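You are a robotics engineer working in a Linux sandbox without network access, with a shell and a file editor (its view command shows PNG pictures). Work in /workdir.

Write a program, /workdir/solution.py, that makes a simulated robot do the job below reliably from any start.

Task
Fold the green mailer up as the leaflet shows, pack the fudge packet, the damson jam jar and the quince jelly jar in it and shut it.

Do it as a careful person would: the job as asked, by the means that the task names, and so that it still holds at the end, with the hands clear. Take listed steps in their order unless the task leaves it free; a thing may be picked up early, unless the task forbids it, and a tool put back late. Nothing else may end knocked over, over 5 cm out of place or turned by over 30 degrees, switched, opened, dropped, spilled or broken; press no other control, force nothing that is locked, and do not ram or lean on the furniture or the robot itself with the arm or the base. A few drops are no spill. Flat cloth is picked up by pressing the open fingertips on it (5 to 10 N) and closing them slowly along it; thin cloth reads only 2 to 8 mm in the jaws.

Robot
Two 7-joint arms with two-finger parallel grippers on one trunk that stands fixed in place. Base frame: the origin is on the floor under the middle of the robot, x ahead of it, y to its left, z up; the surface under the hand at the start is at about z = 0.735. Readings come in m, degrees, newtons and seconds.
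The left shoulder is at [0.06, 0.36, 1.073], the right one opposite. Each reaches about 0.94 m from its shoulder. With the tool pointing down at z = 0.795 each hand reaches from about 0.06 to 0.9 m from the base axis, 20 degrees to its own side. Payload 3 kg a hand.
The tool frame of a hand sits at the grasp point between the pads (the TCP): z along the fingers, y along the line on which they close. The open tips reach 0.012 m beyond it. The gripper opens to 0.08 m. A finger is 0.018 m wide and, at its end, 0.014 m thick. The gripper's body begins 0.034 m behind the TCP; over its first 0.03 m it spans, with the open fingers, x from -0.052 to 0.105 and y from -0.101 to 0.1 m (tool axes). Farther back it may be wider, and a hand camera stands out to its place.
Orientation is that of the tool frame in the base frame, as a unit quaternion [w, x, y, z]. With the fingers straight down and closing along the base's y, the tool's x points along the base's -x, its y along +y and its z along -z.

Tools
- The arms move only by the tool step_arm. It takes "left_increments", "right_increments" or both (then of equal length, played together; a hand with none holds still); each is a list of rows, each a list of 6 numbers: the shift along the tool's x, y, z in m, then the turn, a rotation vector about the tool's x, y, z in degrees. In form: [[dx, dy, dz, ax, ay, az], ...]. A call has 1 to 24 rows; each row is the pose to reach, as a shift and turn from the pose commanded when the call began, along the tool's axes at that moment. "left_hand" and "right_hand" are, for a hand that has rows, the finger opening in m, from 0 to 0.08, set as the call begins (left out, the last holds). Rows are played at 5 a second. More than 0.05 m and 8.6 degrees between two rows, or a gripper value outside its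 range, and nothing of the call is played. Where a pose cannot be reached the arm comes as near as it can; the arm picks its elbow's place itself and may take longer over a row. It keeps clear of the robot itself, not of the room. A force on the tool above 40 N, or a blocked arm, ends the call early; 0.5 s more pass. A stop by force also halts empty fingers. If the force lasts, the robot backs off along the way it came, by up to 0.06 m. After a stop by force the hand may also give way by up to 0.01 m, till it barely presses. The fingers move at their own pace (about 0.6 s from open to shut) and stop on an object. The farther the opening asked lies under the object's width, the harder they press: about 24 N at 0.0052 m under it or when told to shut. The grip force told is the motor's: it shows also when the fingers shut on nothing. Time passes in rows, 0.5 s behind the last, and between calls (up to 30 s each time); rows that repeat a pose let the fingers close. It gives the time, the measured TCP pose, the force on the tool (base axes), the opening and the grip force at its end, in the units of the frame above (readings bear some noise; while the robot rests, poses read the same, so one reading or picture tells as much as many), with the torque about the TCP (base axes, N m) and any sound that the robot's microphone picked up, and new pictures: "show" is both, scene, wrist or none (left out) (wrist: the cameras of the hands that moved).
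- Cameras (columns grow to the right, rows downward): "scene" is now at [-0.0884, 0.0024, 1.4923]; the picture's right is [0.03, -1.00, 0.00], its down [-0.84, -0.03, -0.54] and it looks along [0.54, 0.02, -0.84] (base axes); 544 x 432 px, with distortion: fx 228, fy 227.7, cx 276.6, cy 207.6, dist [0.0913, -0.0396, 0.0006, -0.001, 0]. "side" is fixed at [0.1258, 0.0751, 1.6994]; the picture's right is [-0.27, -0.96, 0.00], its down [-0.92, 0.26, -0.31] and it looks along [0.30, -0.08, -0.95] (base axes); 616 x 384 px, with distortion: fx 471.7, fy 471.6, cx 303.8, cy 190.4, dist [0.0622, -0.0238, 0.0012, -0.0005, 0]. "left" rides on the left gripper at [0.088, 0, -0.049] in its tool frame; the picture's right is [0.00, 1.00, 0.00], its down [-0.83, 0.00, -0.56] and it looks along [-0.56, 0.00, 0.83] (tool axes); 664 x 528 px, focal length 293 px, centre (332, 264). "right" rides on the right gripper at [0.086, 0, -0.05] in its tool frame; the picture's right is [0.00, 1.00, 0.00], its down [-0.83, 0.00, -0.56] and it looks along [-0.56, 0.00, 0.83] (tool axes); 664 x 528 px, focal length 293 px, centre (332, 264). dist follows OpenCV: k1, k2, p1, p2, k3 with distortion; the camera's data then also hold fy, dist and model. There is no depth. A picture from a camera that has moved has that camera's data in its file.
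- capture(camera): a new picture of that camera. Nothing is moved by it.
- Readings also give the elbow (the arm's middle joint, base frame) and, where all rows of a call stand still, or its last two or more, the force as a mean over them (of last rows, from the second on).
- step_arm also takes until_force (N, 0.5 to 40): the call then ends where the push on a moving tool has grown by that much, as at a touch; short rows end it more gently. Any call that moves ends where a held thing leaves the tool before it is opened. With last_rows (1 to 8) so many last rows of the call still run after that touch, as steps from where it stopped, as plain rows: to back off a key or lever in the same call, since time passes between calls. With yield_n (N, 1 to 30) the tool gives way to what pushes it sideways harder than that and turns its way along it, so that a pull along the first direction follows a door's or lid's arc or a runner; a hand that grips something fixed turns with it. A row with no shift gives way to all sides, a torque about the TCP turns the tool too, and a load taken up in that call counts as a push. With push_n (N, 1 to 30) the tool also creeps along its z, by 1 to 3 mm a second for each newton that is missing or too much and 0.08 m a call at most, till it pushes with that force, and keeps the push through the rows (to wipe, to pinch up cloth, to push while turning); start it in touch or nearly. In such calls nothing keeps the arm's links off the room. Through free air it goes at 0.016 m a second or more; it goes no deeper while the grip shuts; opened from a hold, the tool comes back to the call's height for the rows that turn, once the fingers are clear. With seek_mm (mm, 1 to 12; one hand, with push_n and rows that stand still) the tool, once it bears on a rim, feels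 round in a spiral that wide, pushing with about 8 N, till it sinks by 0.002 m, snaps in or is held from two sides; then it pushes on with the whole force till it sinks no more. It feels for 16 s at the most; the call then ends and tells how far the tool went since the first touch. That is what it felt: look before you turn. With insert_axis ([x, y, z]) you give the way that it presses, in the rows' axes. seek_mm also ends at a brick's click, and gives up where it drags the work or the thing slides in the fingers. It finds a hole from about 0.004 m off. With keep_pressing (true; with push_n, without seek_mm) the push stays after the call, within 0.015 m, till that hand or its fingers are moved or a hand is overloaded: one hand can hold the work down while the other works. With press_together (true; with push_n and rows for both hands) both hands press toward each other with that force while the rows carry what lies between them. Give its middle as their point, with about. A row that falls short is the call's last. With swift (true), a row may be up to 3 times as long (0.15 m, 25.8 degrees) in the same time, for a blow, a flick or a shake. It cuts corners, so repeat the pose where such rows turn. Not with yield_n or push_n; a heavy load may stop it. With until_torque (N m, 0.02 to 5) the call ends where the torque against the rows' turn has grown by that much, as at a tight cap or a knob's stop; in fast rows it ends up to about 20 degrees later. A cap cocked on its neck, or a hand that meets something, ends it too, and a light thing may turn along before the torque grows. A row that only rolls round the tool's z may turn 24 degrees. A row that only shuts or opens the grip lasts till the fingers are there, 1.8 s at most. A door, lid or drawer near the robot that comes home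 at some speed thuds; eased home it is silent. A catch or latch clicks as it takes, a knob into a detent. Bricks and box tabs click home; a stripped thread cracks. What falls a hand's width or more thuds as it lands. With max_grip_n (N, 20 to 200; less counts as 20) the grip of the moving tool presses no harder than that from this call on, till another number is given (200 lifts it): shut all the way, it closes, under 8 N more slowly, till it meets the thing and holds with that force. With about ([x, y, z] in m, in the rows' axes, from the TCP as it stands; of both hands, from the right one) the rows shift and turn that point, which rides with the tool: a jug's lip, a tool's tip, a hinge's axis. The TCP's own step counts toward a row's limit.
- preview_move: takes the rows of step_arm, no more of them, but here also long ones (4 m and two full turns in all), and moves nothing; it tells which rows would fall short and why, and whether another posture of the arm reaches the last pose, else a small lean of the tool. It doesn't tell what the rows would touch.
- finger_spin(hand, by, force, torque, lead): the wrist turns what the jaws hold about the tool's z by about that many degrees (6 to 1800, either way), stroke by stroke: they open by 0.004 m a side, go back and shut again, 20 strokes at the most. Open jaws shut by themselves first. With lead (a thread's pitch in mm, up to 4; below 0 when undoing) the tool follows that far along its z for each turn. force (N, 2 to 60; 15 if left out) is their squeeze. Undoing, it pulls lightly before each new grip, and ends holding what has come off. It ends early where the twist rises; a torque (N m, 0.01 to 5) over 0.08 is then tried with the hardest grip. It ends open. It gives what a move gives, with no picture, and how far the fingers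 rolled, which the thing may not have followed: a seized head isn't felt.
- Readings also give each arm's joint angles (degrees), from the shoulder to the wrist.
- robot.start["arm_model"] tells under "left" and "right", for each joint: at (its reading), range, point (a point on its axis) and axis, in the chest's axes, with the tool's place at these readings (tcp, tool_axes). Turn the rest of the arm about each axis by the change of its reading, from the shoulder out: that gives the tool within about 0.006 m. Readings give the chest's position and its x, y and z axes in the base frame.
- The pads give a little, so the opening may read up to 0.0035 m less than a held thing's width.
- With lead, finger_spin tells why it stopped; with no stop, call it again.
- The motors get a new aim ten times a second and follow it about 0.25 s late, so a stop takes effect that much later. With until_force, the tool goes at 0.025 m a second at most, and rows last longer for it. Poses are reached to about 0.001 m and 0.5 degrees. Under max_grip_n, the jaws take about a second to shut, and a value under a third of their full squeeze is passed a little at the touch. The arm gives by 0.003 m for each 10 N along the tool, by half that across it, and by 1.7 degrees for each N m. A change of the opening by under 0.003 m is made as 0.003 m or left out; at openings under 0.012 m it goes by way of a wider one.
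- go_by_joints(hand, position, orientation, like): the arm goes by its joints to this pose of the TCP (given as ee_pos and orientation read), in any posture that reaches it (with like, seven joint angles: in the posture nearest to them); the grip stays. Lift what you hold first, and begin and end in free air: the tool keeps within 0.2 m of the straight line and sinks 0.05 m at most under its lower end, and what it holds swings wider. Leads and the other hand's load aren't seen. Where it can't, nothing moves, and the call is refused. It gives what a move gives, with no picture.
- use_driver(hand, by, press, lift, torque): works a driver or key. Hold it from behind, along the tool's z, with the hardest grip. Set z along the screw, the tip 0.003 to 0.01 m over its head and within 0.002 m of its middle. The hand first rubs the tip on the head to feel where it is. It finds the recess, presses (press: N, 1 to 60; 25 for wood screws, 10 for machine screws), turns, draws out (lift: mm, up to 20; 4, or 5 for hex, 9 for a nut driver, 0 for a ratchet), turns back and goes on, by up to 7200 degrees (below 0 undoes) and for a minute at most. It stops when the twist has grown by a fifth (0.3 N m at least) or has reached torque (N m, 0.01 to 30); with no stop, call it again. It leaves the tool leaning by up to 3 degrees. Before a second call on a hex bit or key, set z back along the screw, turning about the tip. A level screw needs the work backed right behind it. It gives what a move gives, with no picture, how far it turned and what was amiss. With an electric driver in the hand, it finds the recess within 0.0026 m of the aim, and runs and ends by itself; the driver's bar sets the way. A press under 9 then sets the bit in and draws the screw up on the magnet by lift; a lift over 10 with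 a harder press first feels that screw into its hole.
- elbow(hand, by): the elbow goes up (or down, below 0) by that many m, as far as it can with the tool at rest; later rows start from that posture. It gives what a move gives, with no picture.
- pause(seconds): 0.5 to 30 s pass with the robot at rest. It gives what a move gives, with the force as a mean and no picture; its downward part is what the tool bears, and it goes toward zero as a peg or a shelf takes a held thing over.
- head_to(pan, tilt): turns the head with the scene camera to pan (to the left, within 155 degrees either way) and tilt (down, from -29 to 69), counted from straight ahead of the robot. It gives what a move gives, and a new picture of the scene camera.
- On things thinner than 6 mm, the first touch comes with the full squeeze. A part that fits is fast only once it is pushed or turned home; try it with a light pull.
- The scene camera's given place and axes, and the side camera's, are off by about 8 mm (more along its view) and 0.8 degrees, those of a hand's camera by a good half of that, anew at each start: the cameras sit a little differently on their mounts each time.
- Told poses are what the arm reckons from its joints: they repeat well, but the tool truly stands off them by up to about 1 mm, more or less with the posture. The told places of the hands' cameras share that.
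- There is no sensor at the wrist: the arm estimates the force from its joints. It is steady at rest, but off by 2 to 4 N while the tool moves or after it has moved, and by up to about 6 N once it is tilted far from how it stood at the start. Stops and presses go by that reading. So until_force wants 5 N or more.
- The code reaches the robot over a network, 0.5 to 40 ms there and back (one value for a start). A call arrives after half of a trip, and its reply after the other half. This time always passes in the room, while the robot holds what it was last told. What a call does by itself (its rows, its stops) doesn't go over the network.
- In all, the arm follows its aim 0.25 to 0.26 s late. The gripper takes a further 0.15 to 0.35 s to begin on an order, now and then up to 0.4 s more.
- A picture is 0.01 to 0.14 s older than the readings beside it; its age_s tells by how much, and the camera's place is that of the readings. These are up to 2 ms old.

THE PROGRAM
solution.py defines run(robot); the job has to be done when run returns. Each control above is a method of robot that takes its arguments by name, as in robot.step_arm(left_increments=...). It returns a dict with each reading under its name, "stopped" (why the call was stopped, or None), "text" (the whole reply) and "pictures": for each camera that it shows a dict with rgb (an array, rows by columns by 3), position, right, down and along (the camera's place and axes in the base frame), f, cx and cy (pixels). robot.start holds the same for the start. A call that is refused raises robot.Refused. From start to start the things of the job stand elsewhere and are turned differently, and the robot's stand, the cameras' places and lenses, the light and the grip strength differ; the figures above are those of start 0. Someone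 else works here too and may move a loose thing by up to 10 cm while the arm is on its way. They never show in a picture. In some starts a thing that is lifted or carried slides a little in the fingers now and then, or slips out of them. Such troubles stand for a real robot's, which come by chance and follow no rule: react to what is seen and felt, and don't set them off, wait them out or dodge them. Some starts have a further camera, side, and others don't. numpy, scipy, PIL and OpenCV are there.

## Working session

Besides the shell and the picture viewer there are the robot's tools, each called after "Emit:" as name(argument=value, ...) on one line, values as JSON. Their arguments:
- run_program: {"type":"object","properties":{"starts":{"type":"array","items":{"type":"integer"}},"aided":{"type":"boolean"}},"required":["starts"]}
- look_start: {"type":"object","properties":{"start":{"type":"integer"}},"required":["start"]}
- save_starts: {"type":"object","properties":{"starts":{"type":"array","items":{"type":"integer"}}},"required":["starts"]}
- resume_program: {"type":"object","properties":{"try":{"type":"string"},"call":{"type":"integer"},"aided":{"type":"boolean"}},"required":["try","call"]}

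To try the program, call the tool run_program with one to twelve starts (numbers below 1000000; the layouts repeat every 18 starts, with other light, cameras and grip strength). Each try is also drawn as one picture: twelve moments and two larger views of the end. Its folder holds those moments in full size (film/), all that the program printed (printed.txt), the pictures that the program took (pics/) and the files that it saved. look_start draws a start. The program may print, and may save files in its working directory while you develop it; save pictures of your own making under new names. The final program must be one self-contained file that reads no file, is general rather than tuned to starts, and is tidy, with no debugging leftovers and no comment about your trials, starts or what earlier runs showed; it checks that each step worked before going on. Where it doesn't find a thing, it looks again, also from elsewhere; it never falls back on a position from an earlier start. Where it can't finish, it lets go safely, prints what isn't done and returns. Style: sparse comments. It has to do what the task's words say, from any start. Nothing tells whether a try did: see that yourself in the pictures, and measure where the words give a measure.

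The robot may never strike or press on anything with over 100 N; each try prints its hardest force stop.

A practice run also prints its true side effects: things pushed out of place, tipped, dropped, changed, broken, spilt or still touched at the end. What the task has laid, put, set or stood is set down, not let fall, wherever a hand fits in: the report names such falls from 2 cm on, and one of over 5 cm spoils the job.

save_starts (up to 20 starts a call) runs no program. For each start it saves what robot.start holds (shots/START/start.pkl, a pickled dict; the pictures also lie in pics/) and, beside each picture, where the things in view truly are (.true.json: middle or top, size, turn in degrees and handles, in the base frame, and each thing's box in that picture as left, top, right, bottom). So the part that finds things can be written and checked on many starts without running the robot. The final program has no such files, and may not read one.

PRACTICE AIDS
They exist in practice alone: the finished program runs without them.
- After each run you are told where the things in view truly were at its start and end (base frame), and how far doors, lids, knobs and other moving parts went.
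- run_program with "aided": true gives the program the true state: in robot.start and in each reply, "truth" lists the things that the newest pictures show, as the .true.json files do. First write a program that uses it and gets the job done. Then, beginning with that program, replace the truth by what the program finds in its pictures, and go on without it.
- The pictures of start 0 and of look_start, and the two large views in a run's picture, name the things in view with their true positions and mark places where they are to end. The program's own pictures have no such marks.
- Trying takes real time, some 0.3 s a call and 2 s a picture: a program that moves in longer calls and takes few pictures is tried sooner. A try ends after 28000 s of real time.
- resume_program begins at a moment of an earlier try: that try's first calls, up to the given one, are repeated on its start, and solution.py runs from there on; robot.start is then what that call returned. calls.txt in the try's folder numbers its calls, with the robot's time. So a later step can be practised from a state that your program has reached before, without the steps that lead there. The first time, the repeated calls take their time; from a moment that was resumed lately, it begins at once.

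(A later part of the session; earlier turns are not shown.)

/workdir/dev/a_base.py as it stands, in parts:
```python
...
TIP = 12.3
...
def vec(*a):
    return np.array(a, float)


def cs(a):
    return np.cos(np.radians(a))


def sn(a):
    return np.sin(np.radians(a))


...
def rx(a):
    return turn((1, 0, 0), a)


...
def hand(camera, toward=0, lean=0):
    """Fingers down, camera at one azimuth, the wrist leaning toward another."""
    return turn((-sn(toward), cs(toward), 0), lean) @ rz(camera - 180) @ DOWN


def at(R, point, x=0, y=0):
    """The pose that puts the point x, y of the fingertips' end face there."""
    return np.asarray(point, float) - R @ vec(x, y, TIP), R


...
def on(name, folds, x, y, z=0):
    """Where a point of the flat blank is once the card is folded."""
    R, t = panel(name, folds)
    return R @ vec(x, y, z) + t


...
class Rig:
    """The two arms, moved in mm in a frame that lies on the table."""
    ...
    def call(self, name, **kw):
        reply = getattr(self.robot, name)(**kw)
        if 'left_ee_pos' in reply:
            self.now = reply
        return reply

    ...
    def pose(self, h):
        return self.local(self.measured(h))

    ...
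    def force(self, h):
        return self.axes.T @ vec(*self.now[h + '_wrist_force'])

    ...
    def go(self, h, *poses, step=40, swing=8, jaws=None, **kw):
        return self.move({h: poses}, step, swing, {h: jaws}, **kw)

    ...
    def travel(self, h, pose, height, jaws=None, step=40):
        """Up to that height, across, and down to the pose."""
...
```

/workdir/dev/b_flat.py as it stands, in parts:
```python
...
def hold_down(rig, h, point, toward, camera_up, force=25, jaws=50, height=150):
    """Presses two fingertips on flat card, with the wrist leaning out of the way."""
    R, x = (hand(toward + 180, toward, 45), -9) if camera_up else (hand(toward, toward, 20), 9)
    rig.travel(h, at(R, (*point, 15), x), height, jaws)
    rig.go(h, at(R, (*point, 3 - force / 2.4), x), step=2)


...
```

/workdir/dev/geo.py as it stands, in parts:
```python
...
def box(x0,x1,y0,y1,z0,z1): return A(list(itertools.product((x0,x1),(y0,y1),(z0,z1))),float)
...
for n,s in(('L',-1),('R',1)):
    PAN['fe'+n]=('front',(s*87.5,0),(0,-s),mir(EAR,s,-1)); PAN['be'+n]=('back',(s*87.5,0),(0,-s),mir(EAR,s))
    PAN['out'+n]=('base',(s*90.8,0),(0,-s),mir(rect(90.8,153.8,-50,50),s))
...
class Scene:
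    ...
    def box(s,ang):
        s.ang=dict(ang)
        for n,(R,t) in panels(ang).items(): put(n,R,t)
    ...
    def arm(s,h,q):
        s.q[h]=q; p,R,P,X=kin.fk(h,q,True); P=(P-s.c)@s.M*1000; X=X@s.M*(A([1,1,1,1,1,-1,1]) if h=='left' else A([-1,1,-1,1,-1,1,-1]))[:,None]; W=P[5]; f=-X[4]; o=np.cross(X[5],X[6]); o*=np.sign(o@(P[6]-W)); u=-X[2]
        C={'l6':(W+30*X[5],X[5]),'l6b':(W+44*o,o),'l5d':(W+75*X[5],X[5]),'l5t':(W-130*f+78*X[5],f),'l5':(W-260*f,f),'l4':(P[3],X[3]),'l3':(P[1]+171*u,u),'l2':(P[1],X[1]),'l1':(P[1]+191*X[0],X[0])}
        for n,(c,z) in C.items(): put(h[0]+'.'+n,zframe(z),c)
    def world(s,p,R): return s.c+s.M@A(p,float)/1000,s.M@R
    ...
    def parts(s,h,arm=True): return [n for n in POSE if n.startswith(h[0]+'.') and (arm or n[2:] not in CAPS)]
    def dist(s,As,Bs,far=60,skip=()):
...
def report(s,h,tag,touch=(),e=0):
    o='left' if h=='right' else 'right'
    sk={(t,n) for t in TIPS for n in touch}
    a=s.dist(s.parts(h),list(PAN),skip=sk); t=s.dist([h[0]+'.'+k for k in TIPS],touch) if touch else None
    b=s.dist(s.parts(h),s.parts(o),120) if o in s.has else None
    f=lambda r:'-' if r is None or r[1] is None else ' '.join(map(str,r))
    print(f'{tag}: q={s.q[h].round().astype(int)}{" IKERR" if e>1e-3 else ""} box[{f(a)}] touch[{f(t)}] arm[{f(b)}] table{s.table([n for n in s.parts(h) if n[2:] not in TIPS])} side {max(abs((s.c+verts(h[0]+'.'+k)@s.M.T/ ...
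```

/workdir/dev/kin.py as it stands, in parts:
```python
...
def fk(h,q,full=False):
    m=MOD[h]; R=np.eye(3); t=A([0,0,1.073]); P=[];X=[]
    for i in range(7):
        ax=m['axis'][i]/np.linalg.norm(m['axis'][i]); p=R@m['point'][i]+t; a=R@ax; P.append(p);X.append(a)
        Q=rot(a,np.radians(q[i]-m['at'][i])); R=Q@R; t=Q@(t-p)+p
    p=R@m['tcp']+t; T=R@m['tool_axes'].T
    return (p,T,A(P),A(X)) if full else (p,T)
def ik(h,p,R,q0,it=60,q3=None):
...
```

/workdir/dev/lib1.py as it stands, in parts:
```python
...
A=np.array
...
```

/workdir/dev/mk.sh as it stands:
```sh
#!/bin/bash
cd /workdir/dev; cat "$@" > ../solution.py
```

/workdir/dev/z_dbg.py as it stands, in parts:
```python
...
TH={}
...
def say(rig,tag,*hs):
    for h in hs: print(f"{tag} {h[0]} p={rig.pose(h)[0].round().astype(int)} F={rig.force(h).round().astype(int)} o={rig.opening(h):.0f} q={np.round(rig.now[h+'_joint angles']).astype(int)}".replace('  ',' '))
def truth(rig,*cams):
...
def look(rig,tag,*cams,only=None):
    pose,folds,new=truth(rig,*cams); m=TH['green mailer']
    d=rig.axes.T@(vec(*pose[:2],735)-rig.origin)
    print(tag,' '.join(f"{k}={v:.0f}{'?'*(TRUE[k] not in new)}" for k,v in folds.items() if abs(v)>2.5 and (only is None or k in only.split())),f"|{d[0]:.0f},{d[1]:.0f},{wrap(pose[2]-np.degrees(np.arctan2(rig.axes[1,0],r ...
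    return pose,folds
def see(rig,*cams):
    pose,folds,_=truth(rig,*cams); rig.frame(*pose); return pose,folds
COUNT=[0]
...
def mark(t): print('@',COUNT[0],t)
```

```bash
cd /workdir/dev; cat > m3.py <<'E'
def edge_lift(rig,x=25,want=15,over=4,co=.6,top=26):
    h='right'; R=rx(-over)@hand(-90)
    rig.travel(h, at(R, (x, -124, 8), -9), 100, 0)
    rig.go(h, at(R, (x, -118, 1), -9), at(R, (x, -116, -1), -9), step=2)
    f0=rig.force(h)[1]; y=-112
    for _ in range(6):
        rig.go(h, at(R,(x,y,-1),-9), step=1); f=f0-rig.force(h)[1]; print(' y',y,'f',round(f,1),rig.force(h).round())
        if f>want-2: break
        y+=min(3,(want-f)/3)
    r=-49-y; a0=0
    for a1 in (6,12,18,top):
        rig.go(h, *[at(rx(-a*co) @ R, (x, -49 - r * cs(a), r * sn(a) - 1), -9) for a in np.arange(a0, a1 + .1, 1.5)[1:]]); a0=a1
        p,Q=rig.pose(h); c=p+Q@vec(-9,0,TIP); fo=truth(rig,h)[1]; e=on('front',fo,0,-112,-1.5)
        print(a1,'F',rig.force(h).round(),'slip',round(c[2]-e[2],1),'front',fo['front'],'back',fo['back'],'tilt',TH['green mailer']['tilt'])
def run(robot):
    rig=Rig(robot); COUNT[0]=34
    see(rig)
    hold_down(rig, 'left', (-20, 24), 90, True, 22); say(rig,'hold','left')
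    edge_lift(rig)
    R = hand(-90, -90, 15)
    rig.go('right', at(R, (25, -100, 21), -9), step=2, swing=3)
    look(rig,'ramp','right'); say(rig,'ramp','right')
    def arc(a0,a1,**kw): rig.go('right', *[at(R, on('front', {'front': a}, 25, -94, -1.5), -9) for a in np.linspace(a0,a1,int(abs(a1-a0)/5)+1)],**kw)
    arc(35,90); look(rig,'90','right'); say(rig,'90','right'); arc(90,35); look(rig,'rel','right')
    arc(35,90); rig.call('pause',seconds=30); arc(90,35); look(rig,'rel after 30s','right')
    rig.call('pause',seconds=30); look(rig,'30s later','right')
    arc(35,135); look(rig,'135','right'); say(rig,'135','right'); arc(135,45); look(rig,'rel','right')
    arc(45,135); rig.call('pause',seconds=30); arc(135,45); look(rig,'rel after 30s','right')
    rig.call('pause',seconds=30); look(rig,'30s later','right'); mark('end')
E
./mk.sh a_base.py z_dbg.py b_flat.py m3.py
```

```text
(no output)
```

Emit:
resume_program(try="042_start4", call=34, aided=true)

```text
start 4: the program crashed; ended at 76 s after 13 calls; force stops 1, the hardest at 40 N; side effects: treat fudge broken; treat box is still touched; picture: runs/045_start4/film.png
truly, at the start (base frame, m): green mailer middle [0.458, 0.042, 0.736], turned 40.0 degrees; fudge packet middle [0.344, -0.242, 0.744], turned 117.0 degrees; green mailer inside top [0.455, 0.046, 0.738], turned 40.0 degrees; damson jam jar middle [0.414, 0.286, 0.755], turned -87.0 degrees; quince jelly jar middle [0.563, 0.285, 0.755], turned -8.0 degrees; green mailer left front ear middle [0.424, -0.088, 0.736], turned to -0.0 degrees (shut 90.0, open 0.0); green mailer left outer wall middle [0.363, -0.036, 0.736], turned to -0.0 degrees (shut 90.0, open 0.0); green mailer left wall top middle [0.336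, -0.058, 0.736], turned to -0.0 degrees (shut 90.0, open 0.0); green mailer left inner wall middle [0.31, -0.079, 0.736], turned to -0.0 degrees (shut 90.0, open 0.0); green mailer front wall middle [0.509, -0.019, 0.736], turned to 0.0 degrees (shut 90.0, open 0.0); green mailer right inner wall middle [0.605, 0.164, 0.736], turned to -0.0 degrees (shut 90.0, open 0.0); green mailer left back ear middle [0.324, 0.034, 0.736], turned to 0.0 degrees (shut 90.0, open 0.0); green mailer right wall top middle [0.579, 0.143, 0.736], turned to -0.0 degrees (shut 90.0, open 0.0); green mailer right lid wing middle [0.435, 0.23, 0.736], turned to 0.0 degrees (shut 90.0, open 0.0); green mailer right back ear middle [0.491, 0.173, 0.736], turned to 0.0 degrees (shut 90.0, open 0.0); green mailer back wall middle [0.406, 0.105, 0.736], turned to -0.0 degrees (shut 90.0, open 0.0)
truly, at the end (base frame, m): green mailer middle [0.484, -0.054, 0.737], turned 3.0 degrees; fudge packet middle [0.42, -0.44, 0.744], turned -180.0 degrees; green mailer inside top [0.483, -0.05, 0.738], turned 3.0 degrees; damson jam jar middle [0.381, 0.47, 0.755], turned -87.0 degrees; quince jelly jar middle [0.5, 0.47, 0.755], turned -8.0 degrees; green mailer front wall middle [0.488, -0.134, 0.737], turned to 0.1 degrees (shut 90.0, open 0.0); green mailer back wall middle [0.479, 0.027, 0.737], turned to -0.0 degrees (shut 90.0, open 0.0); green mailer right front ear middle [0.597, -0.127, 0.737], turned to 0.0 degrees (shut 90.0, open 0.0); green mailer left back ear middle [0.371, 0.02, 0.737], turned to 0.1 degrees (shut 90.0, open 0.0); green mailer left outer wall middle [0.361, -0.06, 0.737], turned to 0.0 degrees (shut 90.0, open 0.0); green mailer lid middle [0.475, 0.106, 0.737],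 turned to 0.0 degrees (shut 90.0, open 0.0); green mailer right back ear middle [0.588, 0.031, 0.737], turned to 0.1 degrees (shut 90.0, open 0.0); green mailer left front ear middle [0.379, -0.138, 0.737], turned to 0.0 degrees (shut 90.0, open 0.0); green mailer left wall top middle [0.327, -0.062, 0.737], turned to -0.0 degrees (shut 90.0, open 0.0); green mailer right outer wall middle [0.606, -0.047, 0.737], turned to 0.0 degrees (shut 90.0, open 0.0); green mailer left lid wing middle [0.373, 0.1, 0.737], turned to 0.1 degrees (shut 90.0, open 0.0)
truly, parts that move: green mailer left front ear turns from 90 (shut) to 0 (open) degrees: -0 at the start, -0 to -0 on the way, 0 at the end; green mailer left outer wall turns from 90 (shut) to 0 (open) degrees: -0 at the start, -0 to -0 on the way, 0 at the end; green mailer left wall top turns from 90 (shut) to 0 (open) degrees: -0 at the start, -0 to -0 on the way, -0 at the end; green mailer left inner wall turns from 90 (shut) to 0 (open) degrees: -0 at the start, -0 to -0 on the way, -0 at the end; green mailer front wall turns from 90 (shut) to 0 (open) degrees: 0 at the start, 0 to 0.1 on the way, 0.1 at the end; green mailer right inner wall turns from 90 (shut) to 0 (open) degrees: -0 at the start, -0 to -0 on the way, -0 at the end; green mailer left back ear turns from 90 (shut) to 0 (open) degrees: 0 at the start, 0 to 0.1 on the way, 0.1 at the end; green mailer right wall top turns from 90 (shut) to 0 (open) degrees: -0 at the start, -0 to -0 on the way, -0 at the end
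hold l p=[-19 27 18] F=[-6 3 26] o=50 q=[ 36 36  4 123 109 32 28]
 y -112 f 0.7 [ 1. -2.  5.]
 y -109 f 4.9 [ 2. -6.  5.]
 y -106 f 11.1 [  2. -12.   6.]
 y -104.70780440710381 f 12.0 [  2. -13.   6.]
 y -103.72080454277616 f 13.7 [  2. -15.   7.]
  MSG stopped in row 4 (left hand): the force on the tool passed its limit at 40 N (the readings are from after the stop); the commanded pose is now the measured one
  l p=[-17 29 18] F=[-2 -1 2] o=50 q=[ 36 36  4 123 109 32 28]
  r p=[ 26 -117  14] F=[-1 1 1] o=0 q=[ 22 30  0 134 -20 20 -51]
Traceback (most recent call last):
  File "solution.py", line 353, in run
    edge_lift(rig)
    ~~~~~~~~~^^^^^
  File "solution.py", line 346, in edge_lift
    rig.go(h, *[at(rx(-a*co) @ R, (x, -49 - r * cs(a), r * sn(a) - 1), -9) for a in np.arange(a0, a1 + .1, 1.5)[1:]]); a0=a1
    ~~~~~~^^^^^^^^^^^^^^^^^^^^^^^^^^^^^^^^^^^^^^^^^^^^^^^^^^^^^^^^^^^^^^^^^^^^^^^^^^^^^^^^^^^^^^^^^^^^^^^^^^^^^^^^^^^
  File "solution.py", line 181, in go
    return self.move({h: poses}, step, swing, {h: jaws}, **kw)
           ~~~~~~~~~^^^^^^^^^^^^^^^^^^^^^^^^^^^^^^^^^^^^^^^^^^
  File "solution.py", line 176, in move
    raise Trouble('the arm met something')
<run_path>.Trouble: the arm met something
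```

```bash
cd /workdir/dev; cat top.py rect.py lay.py; ls ../shots/4 ../shots/4/pics; python3 lay.py | head -20
```

```text
from rect import *
import glob
def topview(c,s=400,z=.735):
    X,Y=np.meshgrid(np.arange(1.15,.1,-1/s),np.arange(.7,-.7,-1/s),indexing='ij')
    uv=proj(c,np.stack([X,Y,0*X+z],-1)).astype(np.float32)
    return cv2.remap(c['bgr'],uv[...,0],uv[...,1],cv2.INTER_CUBIC)
ims=[]
for s in range(18):
    im=topview(load(f'../shots/{s}/pics/000_scene'),280)
    for x in np.arange(.2,1.1,.1):
        r=int((1.15-x)*280); cv2.line(im,(150,r),(156,r),(0,0,255)); cv2.line(im,(240,r),(246,r),(0,0,255)); cv2.putText(im,'%.1f'%x,(0,r+4),0,.35,(0,0,255))
    cv2.putText(im,str(s),(30,25),0,.8,(255,0,0),2); ims.append(im)
ims+=[0*im]*2
cv2.imwrite('/tmp/a.png',np.vstack([np.hstack(ims[i*5:i*5+5]) for i in range(4)]))
import json,cv2,numpy as np,sys
from lib1 import *
def load(f):
    c=json.load(open(f+'.json')); c['bgr']=cv2.imread(f+'.png'); return c
def proj(c,P):
    d=P-A(c['position']); x=d@A(c['right']); y=d@A(c['down']); z=d@A(c['along'])
    x=x/z;y=y/z
    if 'dist' in c:
        k1,k2,p1,p2,k3=c['dist']; r=x*x+y*y; g=1+k1*r+k2*r*r+k3*r**3
        x,y=x*g+2*p1*x*y+p2*(r+2*x*x),y*g+p1*(r+2*y*y)+2*p2*x*y
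    return np.stack([c['cx']+c['f']*x,c['cy']+c.get('fy',c['f'])*y],-1)
if __name__=='__main__':
    c=load('../runs/002_start2/pics/001_right')
    s=3
    X,Y=np.meshgrid(np.arange(-240,240,1/s),np.arange(280,-130,-1/s))
    P=A([.464,-.002,.738])+np.stack([X,Y,0*X],-1)/1000@rz(-85).T
    uv=proj(c,P).astype(np.float32)
    im=cv2.remap(c['bgr'],uv[...,0],uv[...,1],cv2.INTER_CUBIC)
    for x in range(-240,240,20):
        cv2.line(im,((x+240)*s,0),((x+240)*s,20),(0,0,0));cv2.putText(im,str(x),((x+240)*s,35),0,.45,(0,0,0))
        for y in range(-120,280,20): cv2.circle(im,((x+240)*s,(280-y)*s),1,(0,0,255),-1)
    for y in range(-120,280,20): cv2.putText(im,str(y),(0,(280-y)*s),0,.45,(0,0,0))
    cv2.imwrite('/tmp/a.png',im)
import json,glob,pickle,numpy as np
for s in range(18):
    T={}
    for f in glob.glob(f'../shots/{s}/**/*.true.json',recursive=True):
        for t in json.load(open(f))['things']: T[t['name']]=t
    st=pickle.load(open(f'../shots/{s}/start.pkl','rb'))
    f=lambda n:'-' if n not in T else f"{T[n]['centre'][0]:.2f},{T[n]['centre'][1]:.2f},{T[n].get('yaw',0):.0f}"
    print(s,'box',f('green mailer'),'z',T['green mailer']['centre'][2],'fudge',f('fudge packet'),'dam',f('damson jam jar'),'qui',f('quince jelly jar'),'leaf',f('leaflet'),list(st['pictures'])[3:],np.round(st['left_ee_pos'],2),np.round(st['right_ee_pos'],2),[k for k in T if 'mailer' not in k and k not in('fudge packet','damson jam jar','quince jelly jar','leaflet')])
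../shots/4:
pics
start.pkl

../shots/4/pics:
000_left.json
000_left.png
000_left.true.json
000_right.json
000_right.png
000_right.true.json
000_scene.json
000_scene.png
000_scene.true.json
000_side.json
000_side.png
000_side.true.json
0 box 0.36,-0.04,-61 z 0.736 fudge 0.54,-0.26,-79 dam 0.29,0.31,96 qui 0.53,0.22,25 leaf 0.75,-0.11,-99 ['side'] [0.5  0.26 1.01] [ 0.58 -0.15  1.05] []
1 box 0.42,0.03,-27 z 0.736 fudge 0.38,-0.29,75 dam 0.38,0.29,81 qui 0.62,0.23,76 leaf 0.77,0.11,-94 ['side'] [0.55 0.25 1.04] [ 0.6  -0.16  1.05] []
2 box 0.46,-0.00,-85 z 0.736 fudge 0.62,-0.19,-12 dam 0.59,0.19,-38 qui 0.36,0.20,64 leaf - ['side'] [0.47 0.21 1.02] [ 0.5  -0.19  1.04] []
3 box 0.58,0.19,-150 z 0.736 fudge 0.51,-0.20,-143 dam 0.59,0.44,93 qui 0.45,0.42,147 leaf - ['side'] [0.46 0.36 1.08] [ 0.61 -0.03  0.97] []
4 box 0.46,0.04,40 z 0.736 fudge 0.34,-0.24,117 dam 0.41,0.29,-87 qui 0.56,0.28,-8 leaf - ['side'] [0.61 0.34 1.02] [ 0.41 -0.06  1.05] []
5 box 0.45,0.08,137 z 0.736 fudge 0.32,-0.26,107 dam 0.31,0.46,128 qui 0.45,0.38,-121 leaf - ['side'] [0.49 0.36 1.05] [ 0.51 -0.08  1.02] []
6 box 0.44,0.03,-96 z 0.736 fudge 0.54,-0.38,52 dam 0.50,0.37,26 qui 0.56,0.22,-138 leaf - ['side'] [0.45 0.27 1.07] [ 0.53 -0.21  1.08] []
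7 box 0.48,0.08,-85 z 0.736 fudge 0.51,-0.33,-1 dam 0.39,0.25,-52 qui 0.54,0.46,-59 leaf 0.89,0.06,-89 ['side'] [0.48 0.39 1.  ] [ 0.67 -0.13  1.  ] []
8 box 0.50,0.13,132 z 0.736 fudge 0.62,-0.18,-25 dam 0.44,0.38,124 qui 0.63,0.33,92 leaf 0.91,-0.04,-88 ['side'] [0.46 0.3  0.99] [ 0.68 -0.05  1.07] []
9 box 0.45,0.14,106 z 0.736 fudge 0.40,-0.35,-40 dam 0.47,0.36,-94 qui 0.35,0.42,-51 leaf 0.78,0.04,-102 ['side'] [0.46 0.48 1.05] [ 0.48 -0.04  1.04] []
10 box 0.46,0.02,76 z 0.736 fudge 0.35,-0.23,-80 dam 0.34,0.28,-125 qui 0.35,0.41,-57 leaf - ['side'] [0.47 0.32 1.06] [ 0.41 -0.04  1.06] []
11 box 0.42,0.11,-99 z 0.736 fudge 0.51,-0.32,-52 dam 0.32,0.38,64 qui 0.51,0.35,160 leaf 0.79,0.13,-92 ['side'] [0.56 0.42 1.07] [ 0.54 -0.03  0.99] []
12 box 0.55,0.04,119 z 0.736 fudge 0.49,-0.33,70 dam 0.48,0.43,-137 qui 0.57,0.27,5 leaf - ['side'] [0.45 0.31 1.  ] [ 0.53 -0.19  1.02] []
13 box 0.51,-0.04,88 z 0.736 fudge 0.38,-0.27,-131 dam 0.41,0.22,-154 qui 0.66,0.28,-75 leaf - ['side'] [0.5  0.26 0.99] [ 0.53 -0.19  0.99] []
14 box 0.45,0.06,109 z 0.736 fudge 0.44,-0.17,37 dam 0.30,0.23,134 qui 0.35,0.36,63 leaf - ['side'] [0.47 0.39 0.99] [ 0.53 -0.06  0.98] []
15 box 0.53,0.18,-79 z 0.736 fudge 0.54,-0.22,15 dam 0.70,0.39,-158 qui 0.40,0.36,46 leaf - ['side'] [0.4  0.34 0.99] [ 0.63 -0.01  1.07] []
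16 box 0.44,0.05,-92 z 0.736 fudge 0.61,-0.26,2 dam 0.31,0.27,-125 qui 0.50,0.32,134 leaf - ['side'] [0.59 0.35 0.97] [ 0.58 -0.16  1.07] ['jute twine ball']
17 box 0.43,-0.01,144 z 0.736 fudge 0.54,-0.23,41 dam 0.36,0.27,-58 qui 0.31,0.17,-4 leaf - ['side'] [0.49 0.21 1.07] [ 0.5  -0.13  1.07] []
```

```bash
cd /workdir/dev; python3 top.py
```

```text
(no output)
```

View /tmp/a.png

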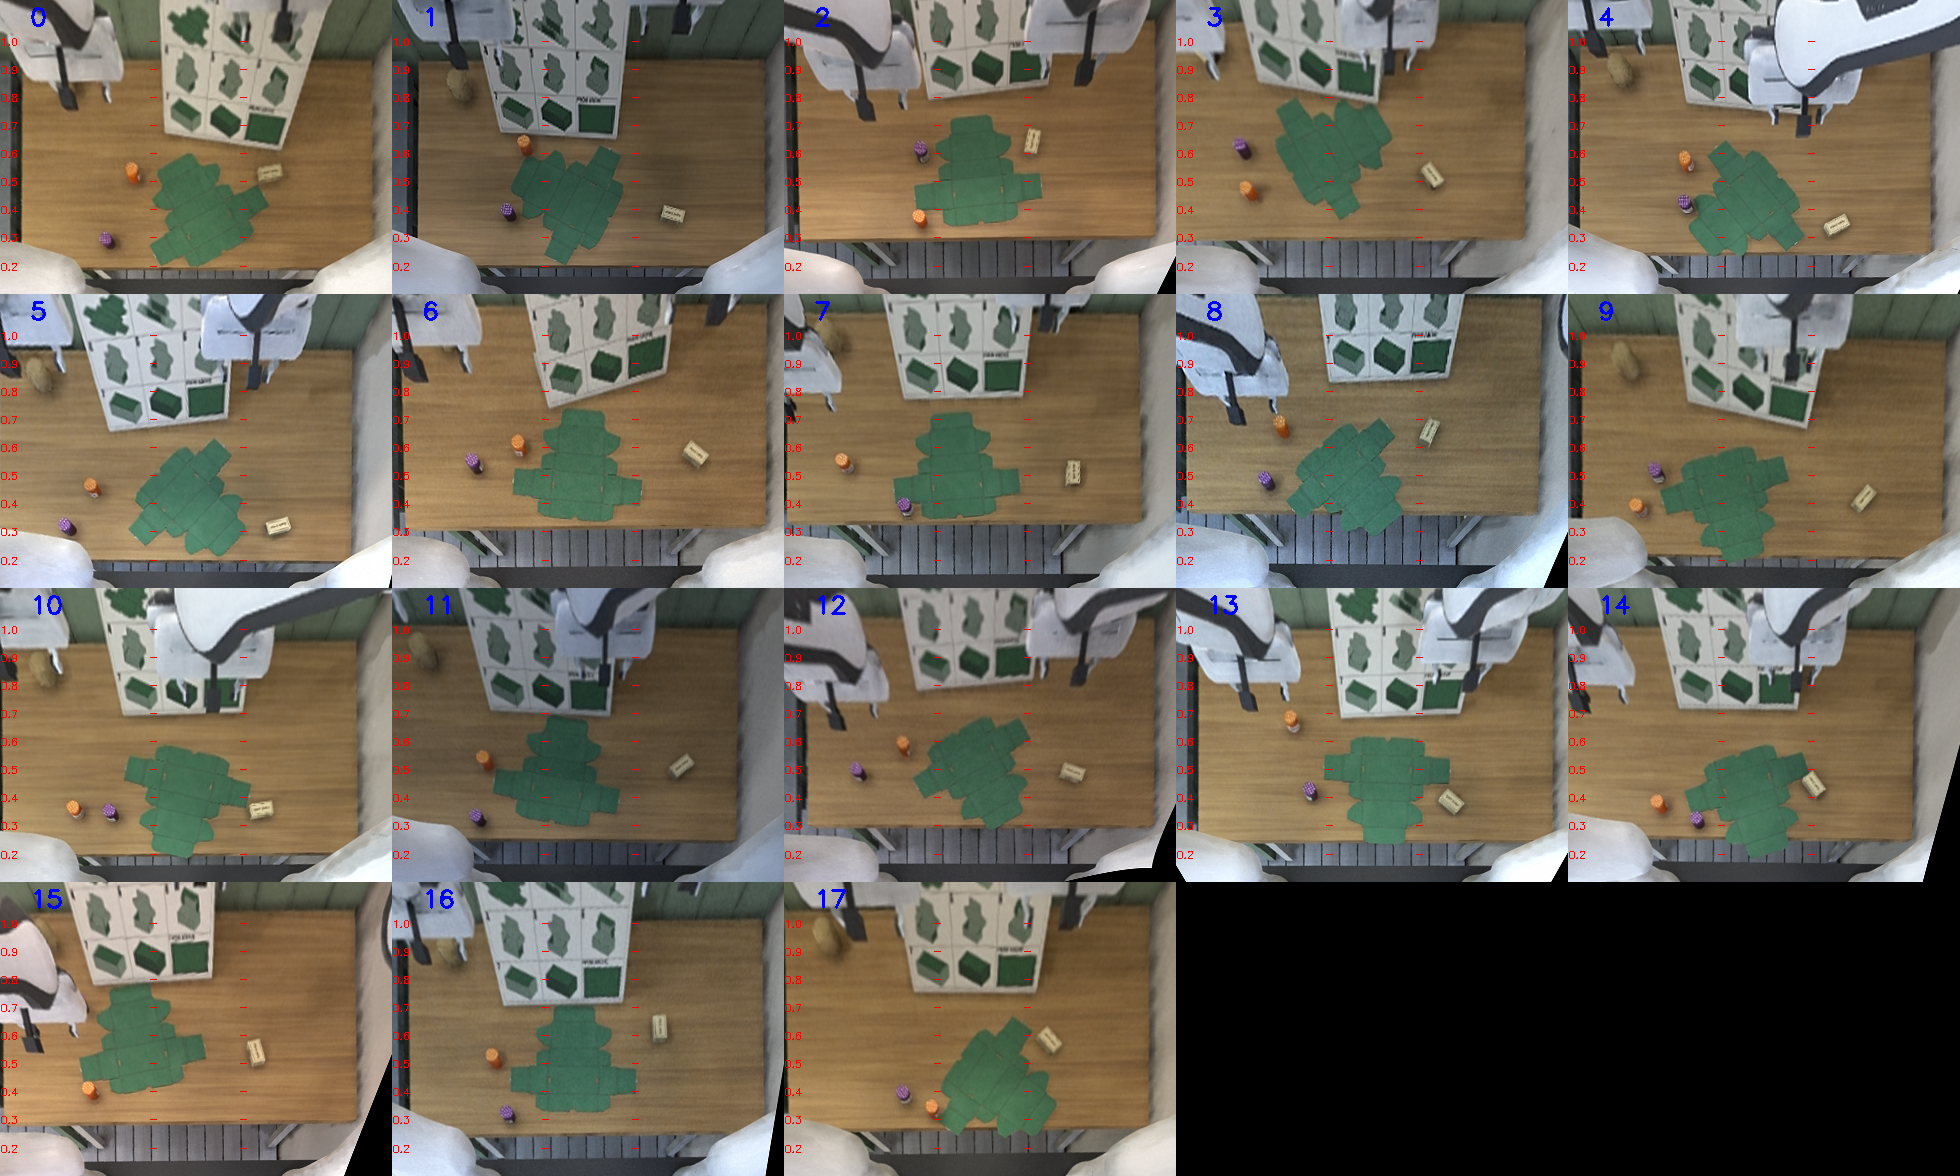

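```bash
cd /workdir/dev; sed -i "s/^from lib1 import \*/from a_base import *\nA=np.array/; s/PAN\['fe'+n\]/PAN['fear'+n]/; s/PAN\['be'+n\]/PAN['bear'+n]/" geo.py; sed -i "s/^from lib1 import \*/from a_base import *\nA=np.array; Rot=Rotation/" kin.py rect.py
cat >> geo.py <<'E'
Q0={'left':[7,-11,6,141,2,50,12],'right':[17,4,5,117,0,59,22]}
def reach(s,h,pose,op=0,fresh=False):
    """follows the pose from the last one in small steps, as the robot would"""
    if fresh or h not in s.q: s.q[h]=A(Q0[h],float)
    q=s.q[h]; p0,R0=kin.fk(h,q); p1,R1=s.world(*pose); w=Rotation.from_matrix(R0.T@R1).as_rotvec(); n=max(1,int(np.degrees(np.linalg.norm(w))/15),int(np.linalg.norm(p1-p0)/.08))
    for i in range(1,n+1): q,e=kin.ik(h,p0+(p1-p0)*i/n,R0@Rotation.from_rotvec(w*i/n).as_matrix(),q)
    s.hand(h,*pose,op); s.arm(h,q); return e
def chk(s,h,pose,tag,touch=(),op=0,fresh=False): report(s,h,tag,touch,reach(s,h,pose,op,fresh))
E
cat > t5.py <<'E'
from geo import *
for cx in (.28,.455):
  s=Scene(cx,0,-90); print('cx',cx)
  for az,lean,hx in((90,45,-20),(110,40,-20),(100,30,-25)):
    s.box({}); R=hand(az+180,az,lean); chk(s,'left',at(R,(hx,24,3),-9),f'hold {az} {lean}',['base','back'],40,True)
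    R=hand(-90,-90,25)
    chk(s,'right',at(R,(30,-108,-10),-9),' under',['front'],0,True)
    for a,l in((30,25),(90,15),(135,15)):
        s.box({'front':a}); chk(s,'right',at(hand(-90,-90,l),on('front',{'front':a},30,-94,-1.5),-9),f' f{a}',['front'])
    print('   holder-card',s.dist(s.parts('left'),['front','fearL','fearR']))
E
python3 t5.py
```

```text
cx 0.28
hold 90 45: q=[ 22  36  21 126  20  56  26] box[6.6 l.plug back] touch[0.0 l.tipP base] arm[-] table(9.6, 'l.plug') side 0.34
 under: q=[ -24   99   64  158 -139  115  119] IKERR box[32.8 r.body front] touch[0.6 r.tipP front] arm[89.1 r.plug l.cam] table(-15.7, 'r.cam') side 0.49
 f30: q=[ -26   99   69  160 -133  115  119] IKERR box[29.8 r.body front] touch[-10.3 r.tipN front] arm[58.7 r.plug l.cam] table(17.0, 'r.cam') side 0.50
 f90: q=[ -34   99   76  158 -119  103  119] IKERR box[28.9 r.body front] touch[0.0 r.tipP front] arm[17.0 r.plug l.cam] table(62.9, 'r.cam') side 0.53
 f135: q=[ -37   99   75  155 -121   99  118] box[26.7 r.tipP base] touch[0.0 r.tipP front] arm[-4.7 r.body l.cam] table(50.8, 'r.cam') side 0.55
   holder-card (31.1, 'l.tipN', 'front')
hold 110 40: q=[ 20  31  22 136  36  42  29] box[12.4 l.plug back] touch[0.0 l.tipP base] arm[-16.7 l.cam r.body] table(15.4, 'l.plug') side 0.36
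 under: q=[ -24   99   64  158 -139  115  119] IKERR box[32.8 r.body front] touch[0.6 r.tipP front] arm[79.7 r.plug l.cam] table(-15.7, 'r.cam') side 0.49
 f30: q=[ -26   99   69  160 -133  115  119] IKERR box[29.8 r.body front] touch[-10.3 r.tipN front] arm[50.0 r.plug l.cam] table(17.0, 'r.cam') side 0.50
 f90: q=[ -34   99   76  158 -119  103  119] IKERR box[28.9 r.body front] touch[0.0 r.tipP front] arm[-1.8 r.plug l.cam] table(62.9, 'r.cam') side 0.53
 f135: q=[ -37   99   75  155 -121   99  118] box[26.7 r.tipP base] touch[0.0 r.tipP front] arm[-16.7 r.body l.cam] table(50.8, 'r.cam') side 0.55
   holder-card (13.6, 'l.body', 'fearL')
hold 100 30: q=[ 23  28  23 139  24  35  32] box[23.8 l.plug back] touch[0.0 l.tipP base] arm[-35.0 l.cam r.body] table(26.8, 'l.plug') side 0.35
 under: q=[ -24   99   64  158 -139  115  119] IKERR box[32.8 r.body front] touch[0.6 r.tipP front] arm[58.8 r.plug l.cam] table(-15.7, 'r.cam') side 0.49
 f30: q=[ -26   99   69  160 -133  115  119] IKERR box[29.8 r.body front] touch[-10.3 r.tipN front] arm[28.3 r.plug l.cam] table(17.0, 'r.cam') side 0.50
 f90: q=[ -34   99   76  158 -119  103  119] IKERR box[28.9 r.body front] touch[0.0 r.tipP front] arm[-2.9 r.body l.cam] table(62.9, 'r.cam') side 0.53
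 f135: q=[ -37   99   75  155 -121   99  118] box[26.7 r.tipP base] touch[0.0 r.tipP front] arm[-35.0 r.body l.cam] table(50.8, 'r.cam') side 0.55
   holder-card (18.8, 'l.body', 'fearL')
cx 0.455
hold 90 45: q=[18 52 15 92 11 77 26] box[6.6 l.plug back] touch[0.0 l.tipP base] arm[-] table(9.6, 'l.plug') side 0.35
 under: q=[ -28   75   66  146 -124   77  119] IKERR box[32.8 r.body front] touch[0.6 r.tipP front] arm[89.1 r.plug l.cam] table(-15.7, 'r.cam') side 0.53
 f30: q=[ -33   77   72  146 -121   80  119] box[29.8 r.body front] touch[-10.3 r.tipN front] arm[58.7 r.plug l.cam] table(17.0, 'r.cam') side 0.54
 f90: q=[ -38   78   76  141 -108   76  106] box[28.9 r.body front] touch[0.0 r.tipP front] arm[17.0 r.plug l.cam] table(62.9, 'r.cam') side 0.56
 f135: q=[ -37   79   75  136 -109   74  103] box[26.7 r.tipP base] touch[0.0 r.tipP front] arm[-4.7 r.body l.cam] table(50.8, 'r.cam') side 0.56
   holder-card (31.1, 'l.tipN', 'front')
hold 110 40: q=[ 16  45  16 106  21  60  34] box[12.4 l.plug back] touch[0.0 l.tipP base] arm[-16.7 l.cam r.body] table(15.4, 'l.plug') side 0.37
 under: q=[ -28   75   66  146 -124   77  119] IKERR box[32.8 r.body front] touch[0.6 r.tipP front] arm[79.7 r.plug l.cam] table(-15.7, 'r.cam') side 0.53
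 f30: q=[ -33   77   72  146 -121   80  119] box[29.8 r.body front] touch[-10.3 r.tipN front] arm[50.0 r.plug l.cam] table(17.0, 'r.cam') side 0.54
 f90: q=[ -38   78   76  141 -108   76  106] box[28.9 r.body front] touch[0.0 r.tipP front] arm[-1.8 r.plug l.cam] table(62.9, 'r.cam') side 0.56
 f135: q=[ -37   79   75  136 -109   74  103] box[26.7 r.tipP base] touch[0.0 r.tipP front] arm[-16.7 r.body l.cam] table(50.8, 'r.cam') side 0.56
   holder-card (13.6, 'l.body', 'fearL')
hold 100 30: q=[ 18  41  16 110  12  53  33] box[23.8 l.plug back] touch[0.0 l.tipP base] arm[-35.0 l.cam r.body] table(26.8, 'l.plug') side 0.36
 under: q=[ -28   75   66  146 -124   77  119] IKERR box[32.8 r.body front] touch[0.6 r.tipP front] arm[58.8 r.plug l.cam] table(-15.7, 'r.cam') side 0.53
 f30: q=[ -33   77   72  146 -121   80  119] box[29.8 r.body front] touch[-10.3 r.tipN front] arm[28.3 r.plug l.cam] table(17.0, 'r.cam') side 0.54
 f90: q=[ -38   78   76  141 -108   76  106] box[28.9 r.body front] touch[0.0 r.tipP front] arm[-2.9 r.body l.cam] table(62.9, 'r.cam') side 0.56
 f135: q=[ -37   79   75  136 -109   74  103] box[26.7 r.tipP base] touch[0.0 r.tipP front] arm[-35.0 r.body l.cam] table(50.8, 'r.cam') side 0.56
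   holder-card (18.8, 'l.body', 'fearL')
```

```bash
cd /workdir/dev; cat > t5.py <<'E'
from geo import *
def corner(R,p,d):
    "the tip corner that leads in direction d, at p"
    d=R.T@A(d,float); return at(R,p,9*np.sign(d[0]),14*np.sign(d[1])*(abs(d[1])>.05))
for cx,cy in ((.28,-.05),(.455,-.05)):
  s=Scene(cx,cy,-90); print('cx',cx)
  for cam,tw,lean in((-45,-45,30),(-45,-60,30),(-30,-60,30),(0,-70,25)):
    s.box({}); R=hand(270,90,45); reach(s,'left',at(R,(-25,24,3),-9),40,True)
    R=hand(cam,tw,lean); print(cam,tw,lean)
    chk(s,'right',corner(R,(55,-108,-10),(0,1,0)),' under',['front'],0,True)
    for a,l in((30,lean),(135,lean),(135,15)):
        s.box({'front':a}); chk(s,'right',corner(hand(cam,tw,l),on('front',{'front':a},55,-94,-1.5),(0,1,0)),f' f{a}',['front'])
E
python3 t5.py
```

```text
cx 0.28
-45 -45 30
 under: q=[120  50 -24 174   9 -33  56] IKERR box[13.0 r.body fearR] touch[0.1 r.tipN front] arm[107.8 r.body l.body] table(-26.7, 'r.cam') side 0.31
 f30: q=[122  44 -34 174   1 -33  54] IKERR box[10.6 r.rootN fearR] touch[-10.5 r.tipN front] arm[85.1 r.plug l.cam] table(6.0, 'r.cam') side 0.29
 f135: q=[ 92  35 -30 174  -4 -33  30] IKERR box[20.4 r.tipN fearR] touch[0.0 r.tipN front] arm[39.0 r.plug l.cam] table(17.7, 'r.cam') side 0.29
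 f135: q=[ 85  20 -31 174 -16 -27  27] box[20.9 r.tipN fearR] touch[0.0 r.tipN front] arm[25.5 r.plug l.cam] table(50.8, 'r.cam') side 0.28
-45 -60 30
 under: q=[-40 -54 143 174   2 -33  71] IKERR box[20.8 r.rootN fearR] touch[0.9 r.tipN front] arm[110.4 r.body l.body] table(-28.6, 'r.cam') side 0.30
 f30: q=[-42 -46 137 174  -1 -33  63] IKERR box[13.9 r.rootN fearR] touch[-9.8 r.tipN front] arm[84.3 r.plug l.cam] table(4.1, 'r.cam') side 0.28
 f135: q=[-66 -41 138 174  -3 -33  42] IKERR box[19.1 r.tipP base] touch[0.0 r.tipN front] arm[36.6 r.plug l.cam] table(15.8, 'r.cam') side 0.28
 f135: q=[-79 -23 135 173 -21 -24  36] box[20.8 r.tipN fearR] touch[0.0 r.tipN front] arm[22.6 r.plug l.cam] table(49.8, 'r.cam') side 0.27
-30 -60 30
 under: q=[-39 -55 143 174   1 -33  58] IKERR box[16.5 r.rootN fearR] touch[0.9 r.tipN front] arm[94.8 r.body l.body] table(-26.3, 'r.cam') side 0.31
 f30: q=[-42 -47 137 174  -1 -33  49] IKERR box[10.8 r.rootN fearR] touch[-9.8 r.tipN front] arm[83.4 r.body l.body] table(6.4, 'r.cam') side 0.28
 f135: q=[-66 -41 138 174  -3 -33  26] IKERR box[16.6 r.tipP base] touch[-0.4 r.tipN front] arm[36.6 r.body l.body] table(18.0, 'r.cam') side 0.29
 f135: q=[-79 -23 135 173 -21 -25  20] box[17.5 r.tipN fearR] touch[0.0 r.tipN front] arm[20.2 r.body l.body] table(50.9, 'r.cam') side 0.27
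0 -70 25
 under: q=[  20   28   43  163 -125   42   92] box[30.3 r.rootN fearR] touch[-0.2 r.tipN front] arm[57.8 r.body l.cam] table(-14.9, 'r.body') side 0.32
 f30: q=[  15   18   46  164 -122   33   88] box[28.0 r.body front] touch[-11.2 r.tipN front] arm[44.2 r.body l.cam] table(17.8, 'r.body') side 0.35
 f135: q=[   8   16   40  160 -127   26   80] box[20.3 r.tipP base] touch[0.0 r.tipN front] arm[21.2 r.body l.body] table(29.5, 'r.body') side 0.39
 f135: q=[   8   16   34  158 -113   15   62] box[24.6 r.tipP base] touch[0.0 r.tipN front] arm[6.3 r.body l.body] table(50.4, 'r.body') side 0.40
cx 0.455
-45 -45 30
 under: q=[ 36  40   6 165   2 -33  -6] IKERR box[13.0 r.body fearR] touch[0.1 r.tipN front] arm[107.8 r.body l.body] table(-26.7, 'r.cam') side 0.30
 f30: q=[ 33  33   6 166   0 -33  -7] IKERR box[10.6 r.rootN fearR] touch[-10.5 r.tipN front] arm[85.1 r.plug l.cam] table(6.0, 'r.cam') side 0.33
 f135: q=[ 22  31   9 157  -6 -33 -11] IKERR box[20.4 r.tipN fearR] touch[0.0 r.tipN front] arm[39.0 r.plug l.cam] table(17.7, 'r.cam') side 0.37
 f135: q=[ 26  22   7 154  -2 -11 -10] box[20.9 r.tipN fearR] touch[0.0 r.tipN front] arm[25.5 r.plug l.cam] table(50.8, 'r.cam') side 0.37
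-45 -60 30
 under: q=[ -15   38   45  152 -148   37  119] box[20.8 r.rootN fearR] touch[0.9 r.tipN front] arm[110.4 r.body l.body] table(-28.6, 'r.cam') side 0.47
 f30: q=[ -18   31   47  151 -144   30  117] box[13.9 r.rootN fearR] touch[-9.8 r.tipN front] arm[84.3 r.plug l.cam] table(4.1, 'r.cam') side 0.48
 f135: q=[ -18   32   43  142 -141   21  109] box[19.1 r.tipP base] touch[0.0 r.tipN front] arm[36.6 r.plug l.cam] table(15.8, 'r.cam') side 0.48
 f135: q=[ -1  26  23 141 -96   7  70] box[20.8 r.tipN fearR] touch[0.0 r.tipN front] arm[22.6 r.plug l.cam] table(49.8, 'r.cam') side 0.44
-30 -60 30
 under: q=[   3   30   31  150 -153   30  119] box[16.5 r.rootN fearR] touch[0.9 r.tipN front] arm[94.8 r.body l.body] table(-26.3, 'r.cam') side 0.41
 f30: q=[   2   24   32  150 -151   24  118] box[10.8 r.rootN fearR] touch[-9.8 r.tipN front] arm[83.4 r.body l.body] table(6.4, 'r.cam') side 0.42
 f135: q=[   1   26   27  140 -150   16  111] box[16.6 r.tipP base] touch[-0.4 r.tipN front] arm[36.6 r.body l.body] table(18.0, 'r.cam') side 0.43
 f135: q=[  40   26  -16  138 -104   -8   71] box[17.5 r.tipN fearR] touch[0.0 r.tipN front] arm[20.2 r.body l.body] table(50.9, 'r.cam') side 0.35
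0 -70 25
 under: q=[  31   26   10  145 -142   19   89] box[30.3 r.rootN fearR] touch[-0.2 r.tipN front] arm[57.8 r.body l.cam] table(-14.9, 'r.body') side 0.35
 f30: q=[  31   21    6  145 -138   14   83] box[28.0 r.body front] touch[-11.2 r.tipN front] arm[44.2 r.body l.cam] table(17.8, 'r.body') side 0.36
 f135: q=[  30   24    1  136 -136    7   76] box[20.3 r.tipP base] touch[0.0 r.tipN front] arm[21.2 r.body l.body] table(29.5, 'r.body') side 0.37
 f135: q=[  61   31  -35  133 -109  -15   54] box[24.6 r.tipP base] touch[0.0 r.tipN front] arm[6.3 r.body l.body] table(50.4, 'r.body') side 0.30
```

```bash
cd /workdir/dev; cat > m3.py <<'E'
def edge_lift(rig,x=10,want=10.5,over=5,co=.3,top=30):
    h='right'; R=rx(-over)@hand(-90)
    rig.travel(h, at(R, (x, -124, 8), -9), 100, 0)
    rig.go(h, at(R, (x, -119, 1.5), -9), at(R, (x, -116, -.3), -9), step=2)
    f0=rig.force(h)[1]; y=-109
    for _ in range(6):
        rig.go(h, at(R,(x,y,-.3),-9), step=1.5); f=f0-rig.force(h)[1]; print(' y',round(y,1),'f',round(f,1),rig.force(h).round(),rig.force('left').round())
        if f>want-1.5: break
        y+=min(3,(want-f)/2.2)
    r=-49-y
    rig.go(h, *[at(rx(-a*co) @ R, (x, -49 - r * cs(a), r * sn(a) - .3), -9) for a in np.arange(0, top + .1, 3)[1:]])
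    p,Q=rig.pose(h); c=p+Q@vec(-9,0,TIP); fo=truth(rig,h)[1]; e=on('front',fo,0,-112,-1.5)
    print('F',rig.force(h).round(),rig.force('left').round(),'slip',round(c[2]-e[2],1),'front',fo['front'],'back',fo['back'],'tilt',TH['green mailer']['tilt'])
def run(robot):
    rig=Rig(robot); COUNT[0]=34
    see(rig)
    hold_down(rig, 'left', (-10, 15), 90, True, 19); say(rig,'hold','left')
    edge_lift(rig)
    R = hand(-90, -90, 15)
    rig.go('right', at(R, (10, -94, 25), -9), step=2, swing=3)
    look(rig,'ramp','right'); say(rig,'ramp','right')
    def arc(a0,a1,**kw): rig.go('right', *[at(R, on('front', {'front': a}, 10, -94, -1.5), -9) for a in np.linspace(a0,a1,int(abs(a1-a0)/5)+1)],**kw)
    arc(40,90); look(rig,'90','right'); say(rig,'90','right'); arc(90,40); look(rig,'rel','right')
    arc(40,90); rig.call('pause',seconds=30); arc(90,40); look(rig,'rel after 30s','right')
    rig.call('pause',seconds=30); look(rig,'30s later','right')
    arc(40,115); look(rig,'115','right'); say(rig,'115','right'); arc(115,45); look(rig,'rel','right')
    arc(45,115); rig.call('pause',seconds=30); arc(115,45); look(rig,'rel after 30s','right')
    rig.call('pause',seconds=30); look(rig,'30s later','right'); mark('end')
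E
./mk.sh a_base.py z_dbg.py b_flat.py m3.py
```

```text
(no output)
```

Emit:
resume_program(try="042_start4", call=34, aided=true)

```text
start 4: the program ran to its end; ended at 224 s after 33 calls; force stops 0; side effects: treat fudge broken; treat box is still touched; picture: runs/046_start4/film.png
truly, at the start (base frame, m): green mailer middle [0.458, 0.042, 0.736], turned 40.0 degrees; fudge packet middle [0.344, -0.242, 0.744], turned 117.0 degrees; green mailer inside top [0.455, 0.046, 0.738], turned 40.0 degrees; damson jam jar middle [0.414, 0.286, 0.755], turned -87.0 degrees; quince jelly jar middle [0.563, 0.285, 0.755], turned -8.0 degrees; green mailer left front ear middle [0.424, -0.088, 0.736], turned to -0.0 degrees (shut 90.0, open 0.0); green mailer left outer wall middle [0.363, -0.036, 0.736], turned to -0.0 degrees (shut 90.0, open 0.0); green mailer left wall top middle [0.336, -0.058, 0.736], turned to -0.0 degrees (shut 90.0, open 0.0); green mailer left inner wall middle [0.31, -0.079, 0.736], turned to -0.0 degrees (shut 90.0, open 0.0); green mailer front wall middle [0.509, -0.019, 0.736], turned to 0.0 degrees (shut 90.0, open 0.0); green mailer right inner wall middle [0.605, 0.164, 0.736], turned to -0.0 degrees (shut 90.0, open 0.0); green mailer left back ear middle [0.324, 0.034, 0.736], turned to 0.0 degrees (shut 90.0, open 0.0); green mailer right wall top middle [0.579, 0.143, 0.736], turned to -0.0 degrees (shut 90.0, open 0.0); green mailer right lid wing middle [0.435, 0.23, 0.736], turned to 0.0 degrees (shut 90.0, open 0.0); green mailer right back ear middle [0.491, 0.173, 0.736], turned to 0.0 degrees (shut 90.0, open 0.0); green mailer back wall middle [0.406, 0.105, 0.736], turned to -0.0 degrees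 (shut 90.0, open 0.0)
truly, at the end (base frame, m): green mailer middle [0.484, -0.055, 0.736], turned 3.0 degrees; fudge packet middle [0.42, -0.44, 0.744], turned -180.0 degrees; green mailer inside top [0.484, -0.051, 0.738], turned 3.0 degrees; damson jam jar middle [0.381, 0.47, 0.755], turned -87.0 degrees; quince jelly jar middle [0.5, 0.47, 0.755], turned -8.0 degrees; green mailer front wall middle [0.488, -0.135, 0.737], turned to 1.8 degrees (shut 90.0, open 0.0); green mailer back wall middle [0.48, 0.025, 0.736], turned to 0.0 degrees (shut 90.0, open 0.0); green mailer right front ear middle [0.596, -0.129, 0.737], turned to 0.0 degrees (shut 90.0, open 0.0); green mailer left outer wall middle [0.361, -0.061, 0.736], turned to 0.0 degrees (shut 90.0, open 0.0); green mailer left back ear middle [0.371, 0.019, 0.737], turned to 0.1 degrees (shut 90.0, open 0.0); green mailer left front ear middle [0.379, -0.139, 0.737], turned to 0.0 degrees (shut 90.0, open 0.0); green mailer right outer wall middle [0.606, -0.049, 0.737], turned to 0.0 degrees (shut 90.0, open 0.0); green mailer right back ear middle [0.589, 0.029, 0.737], turned to 0.1 degrees (shut 90.0, open 0.0); green mailer lid middle [0.476, 0.104, 0.736], turned to -0.0 degrees (shut 90.0, open 0.0); green mailer left wall top middle [0.327, -0.063, 0.736], turned to -0.0 degrees (shut 90.0, open 0.0); green mailer right wall top middle [0.641, -0.048, 0.737], turned to -0.0 degrees (shut 90.0, open 0.0)
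truly, parts that move: green mailer left front ear turns from 90 (shut) to 0 (open) degrees: -0 at the start, -0 to -0 on the way, 0 at the end; green mailer left outer wall turns from 90 (shut) to 0 (open) degrees: -0 at the start, -0 to -0 on the way, 0 at the end; green mailer left wall top turns from 90 (shut) to 0 (open) degrees: -0 at the start, -0 to -0 on the way, -0 at the end; green mailer left inner wall turns from 90 (shut) to 0 (open) degrees: -0 at the start, -0 to -0 on the way, -0 at the end; green mailer front wall turns from 90 (shut) to 0 (open) degrees: 0 at the start, 0 to 1.8 on the way, 1.8 at the end; green mailer right inner wall turns from 90 (shut) to 0 (open) degrees: -0 at the start, -0 to -0 on the way, -0 at the end; green mailer left back ear turns from 90 (shut) to 0 (open) degrees: 0 at the start, 0 to 0.1 on the way, 0.1 at the end; green mailer right wall top turns from 90 (shut) to 0 (open) degrees: -0 at the start, -0 to -0 on the way, -0 at the end
hold l p=[-9 17 18] F=[-4 3 19] o=50 q=[ 36 37  4 120 108 32 29]
 y -109 f 4.7 [ 1. -7.  5.] [-4.  3. 19.]
 y -106.4 f 11.8 [  1. -14.   6.] [-4.  3. 19.]
F [0. 1. 0.] [-4.  5. 20.] slip 26.6 front 1.7 back 0.0 tilt 0
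ramp  |0,3,0.4 
ramp r p=[ 10 -106  34] F=[1 0 2] o=0 q=[-11 30 30 142  2  9 -80]
90  |1,2,0.4 
90 r p=[ 9 -63 55] F=[0 0 2] o=0 q=[ -6 27 31 140  3 11 -75]
rel  |1,2,0.4 
rel after 30s  |1,2,0.4 
30s later  |1,2,0.4 
115  |1,2,0.4 
115 r p=[ 11 -46 53] F=[ 2 -6 4] o=0 q=[ -5 29 31 139  2 11 -73]
rel  |1,2,0.4 
rel after 30s  |1,2,0.4 
30s later  |1,2,0.4 
@ 67 end
```

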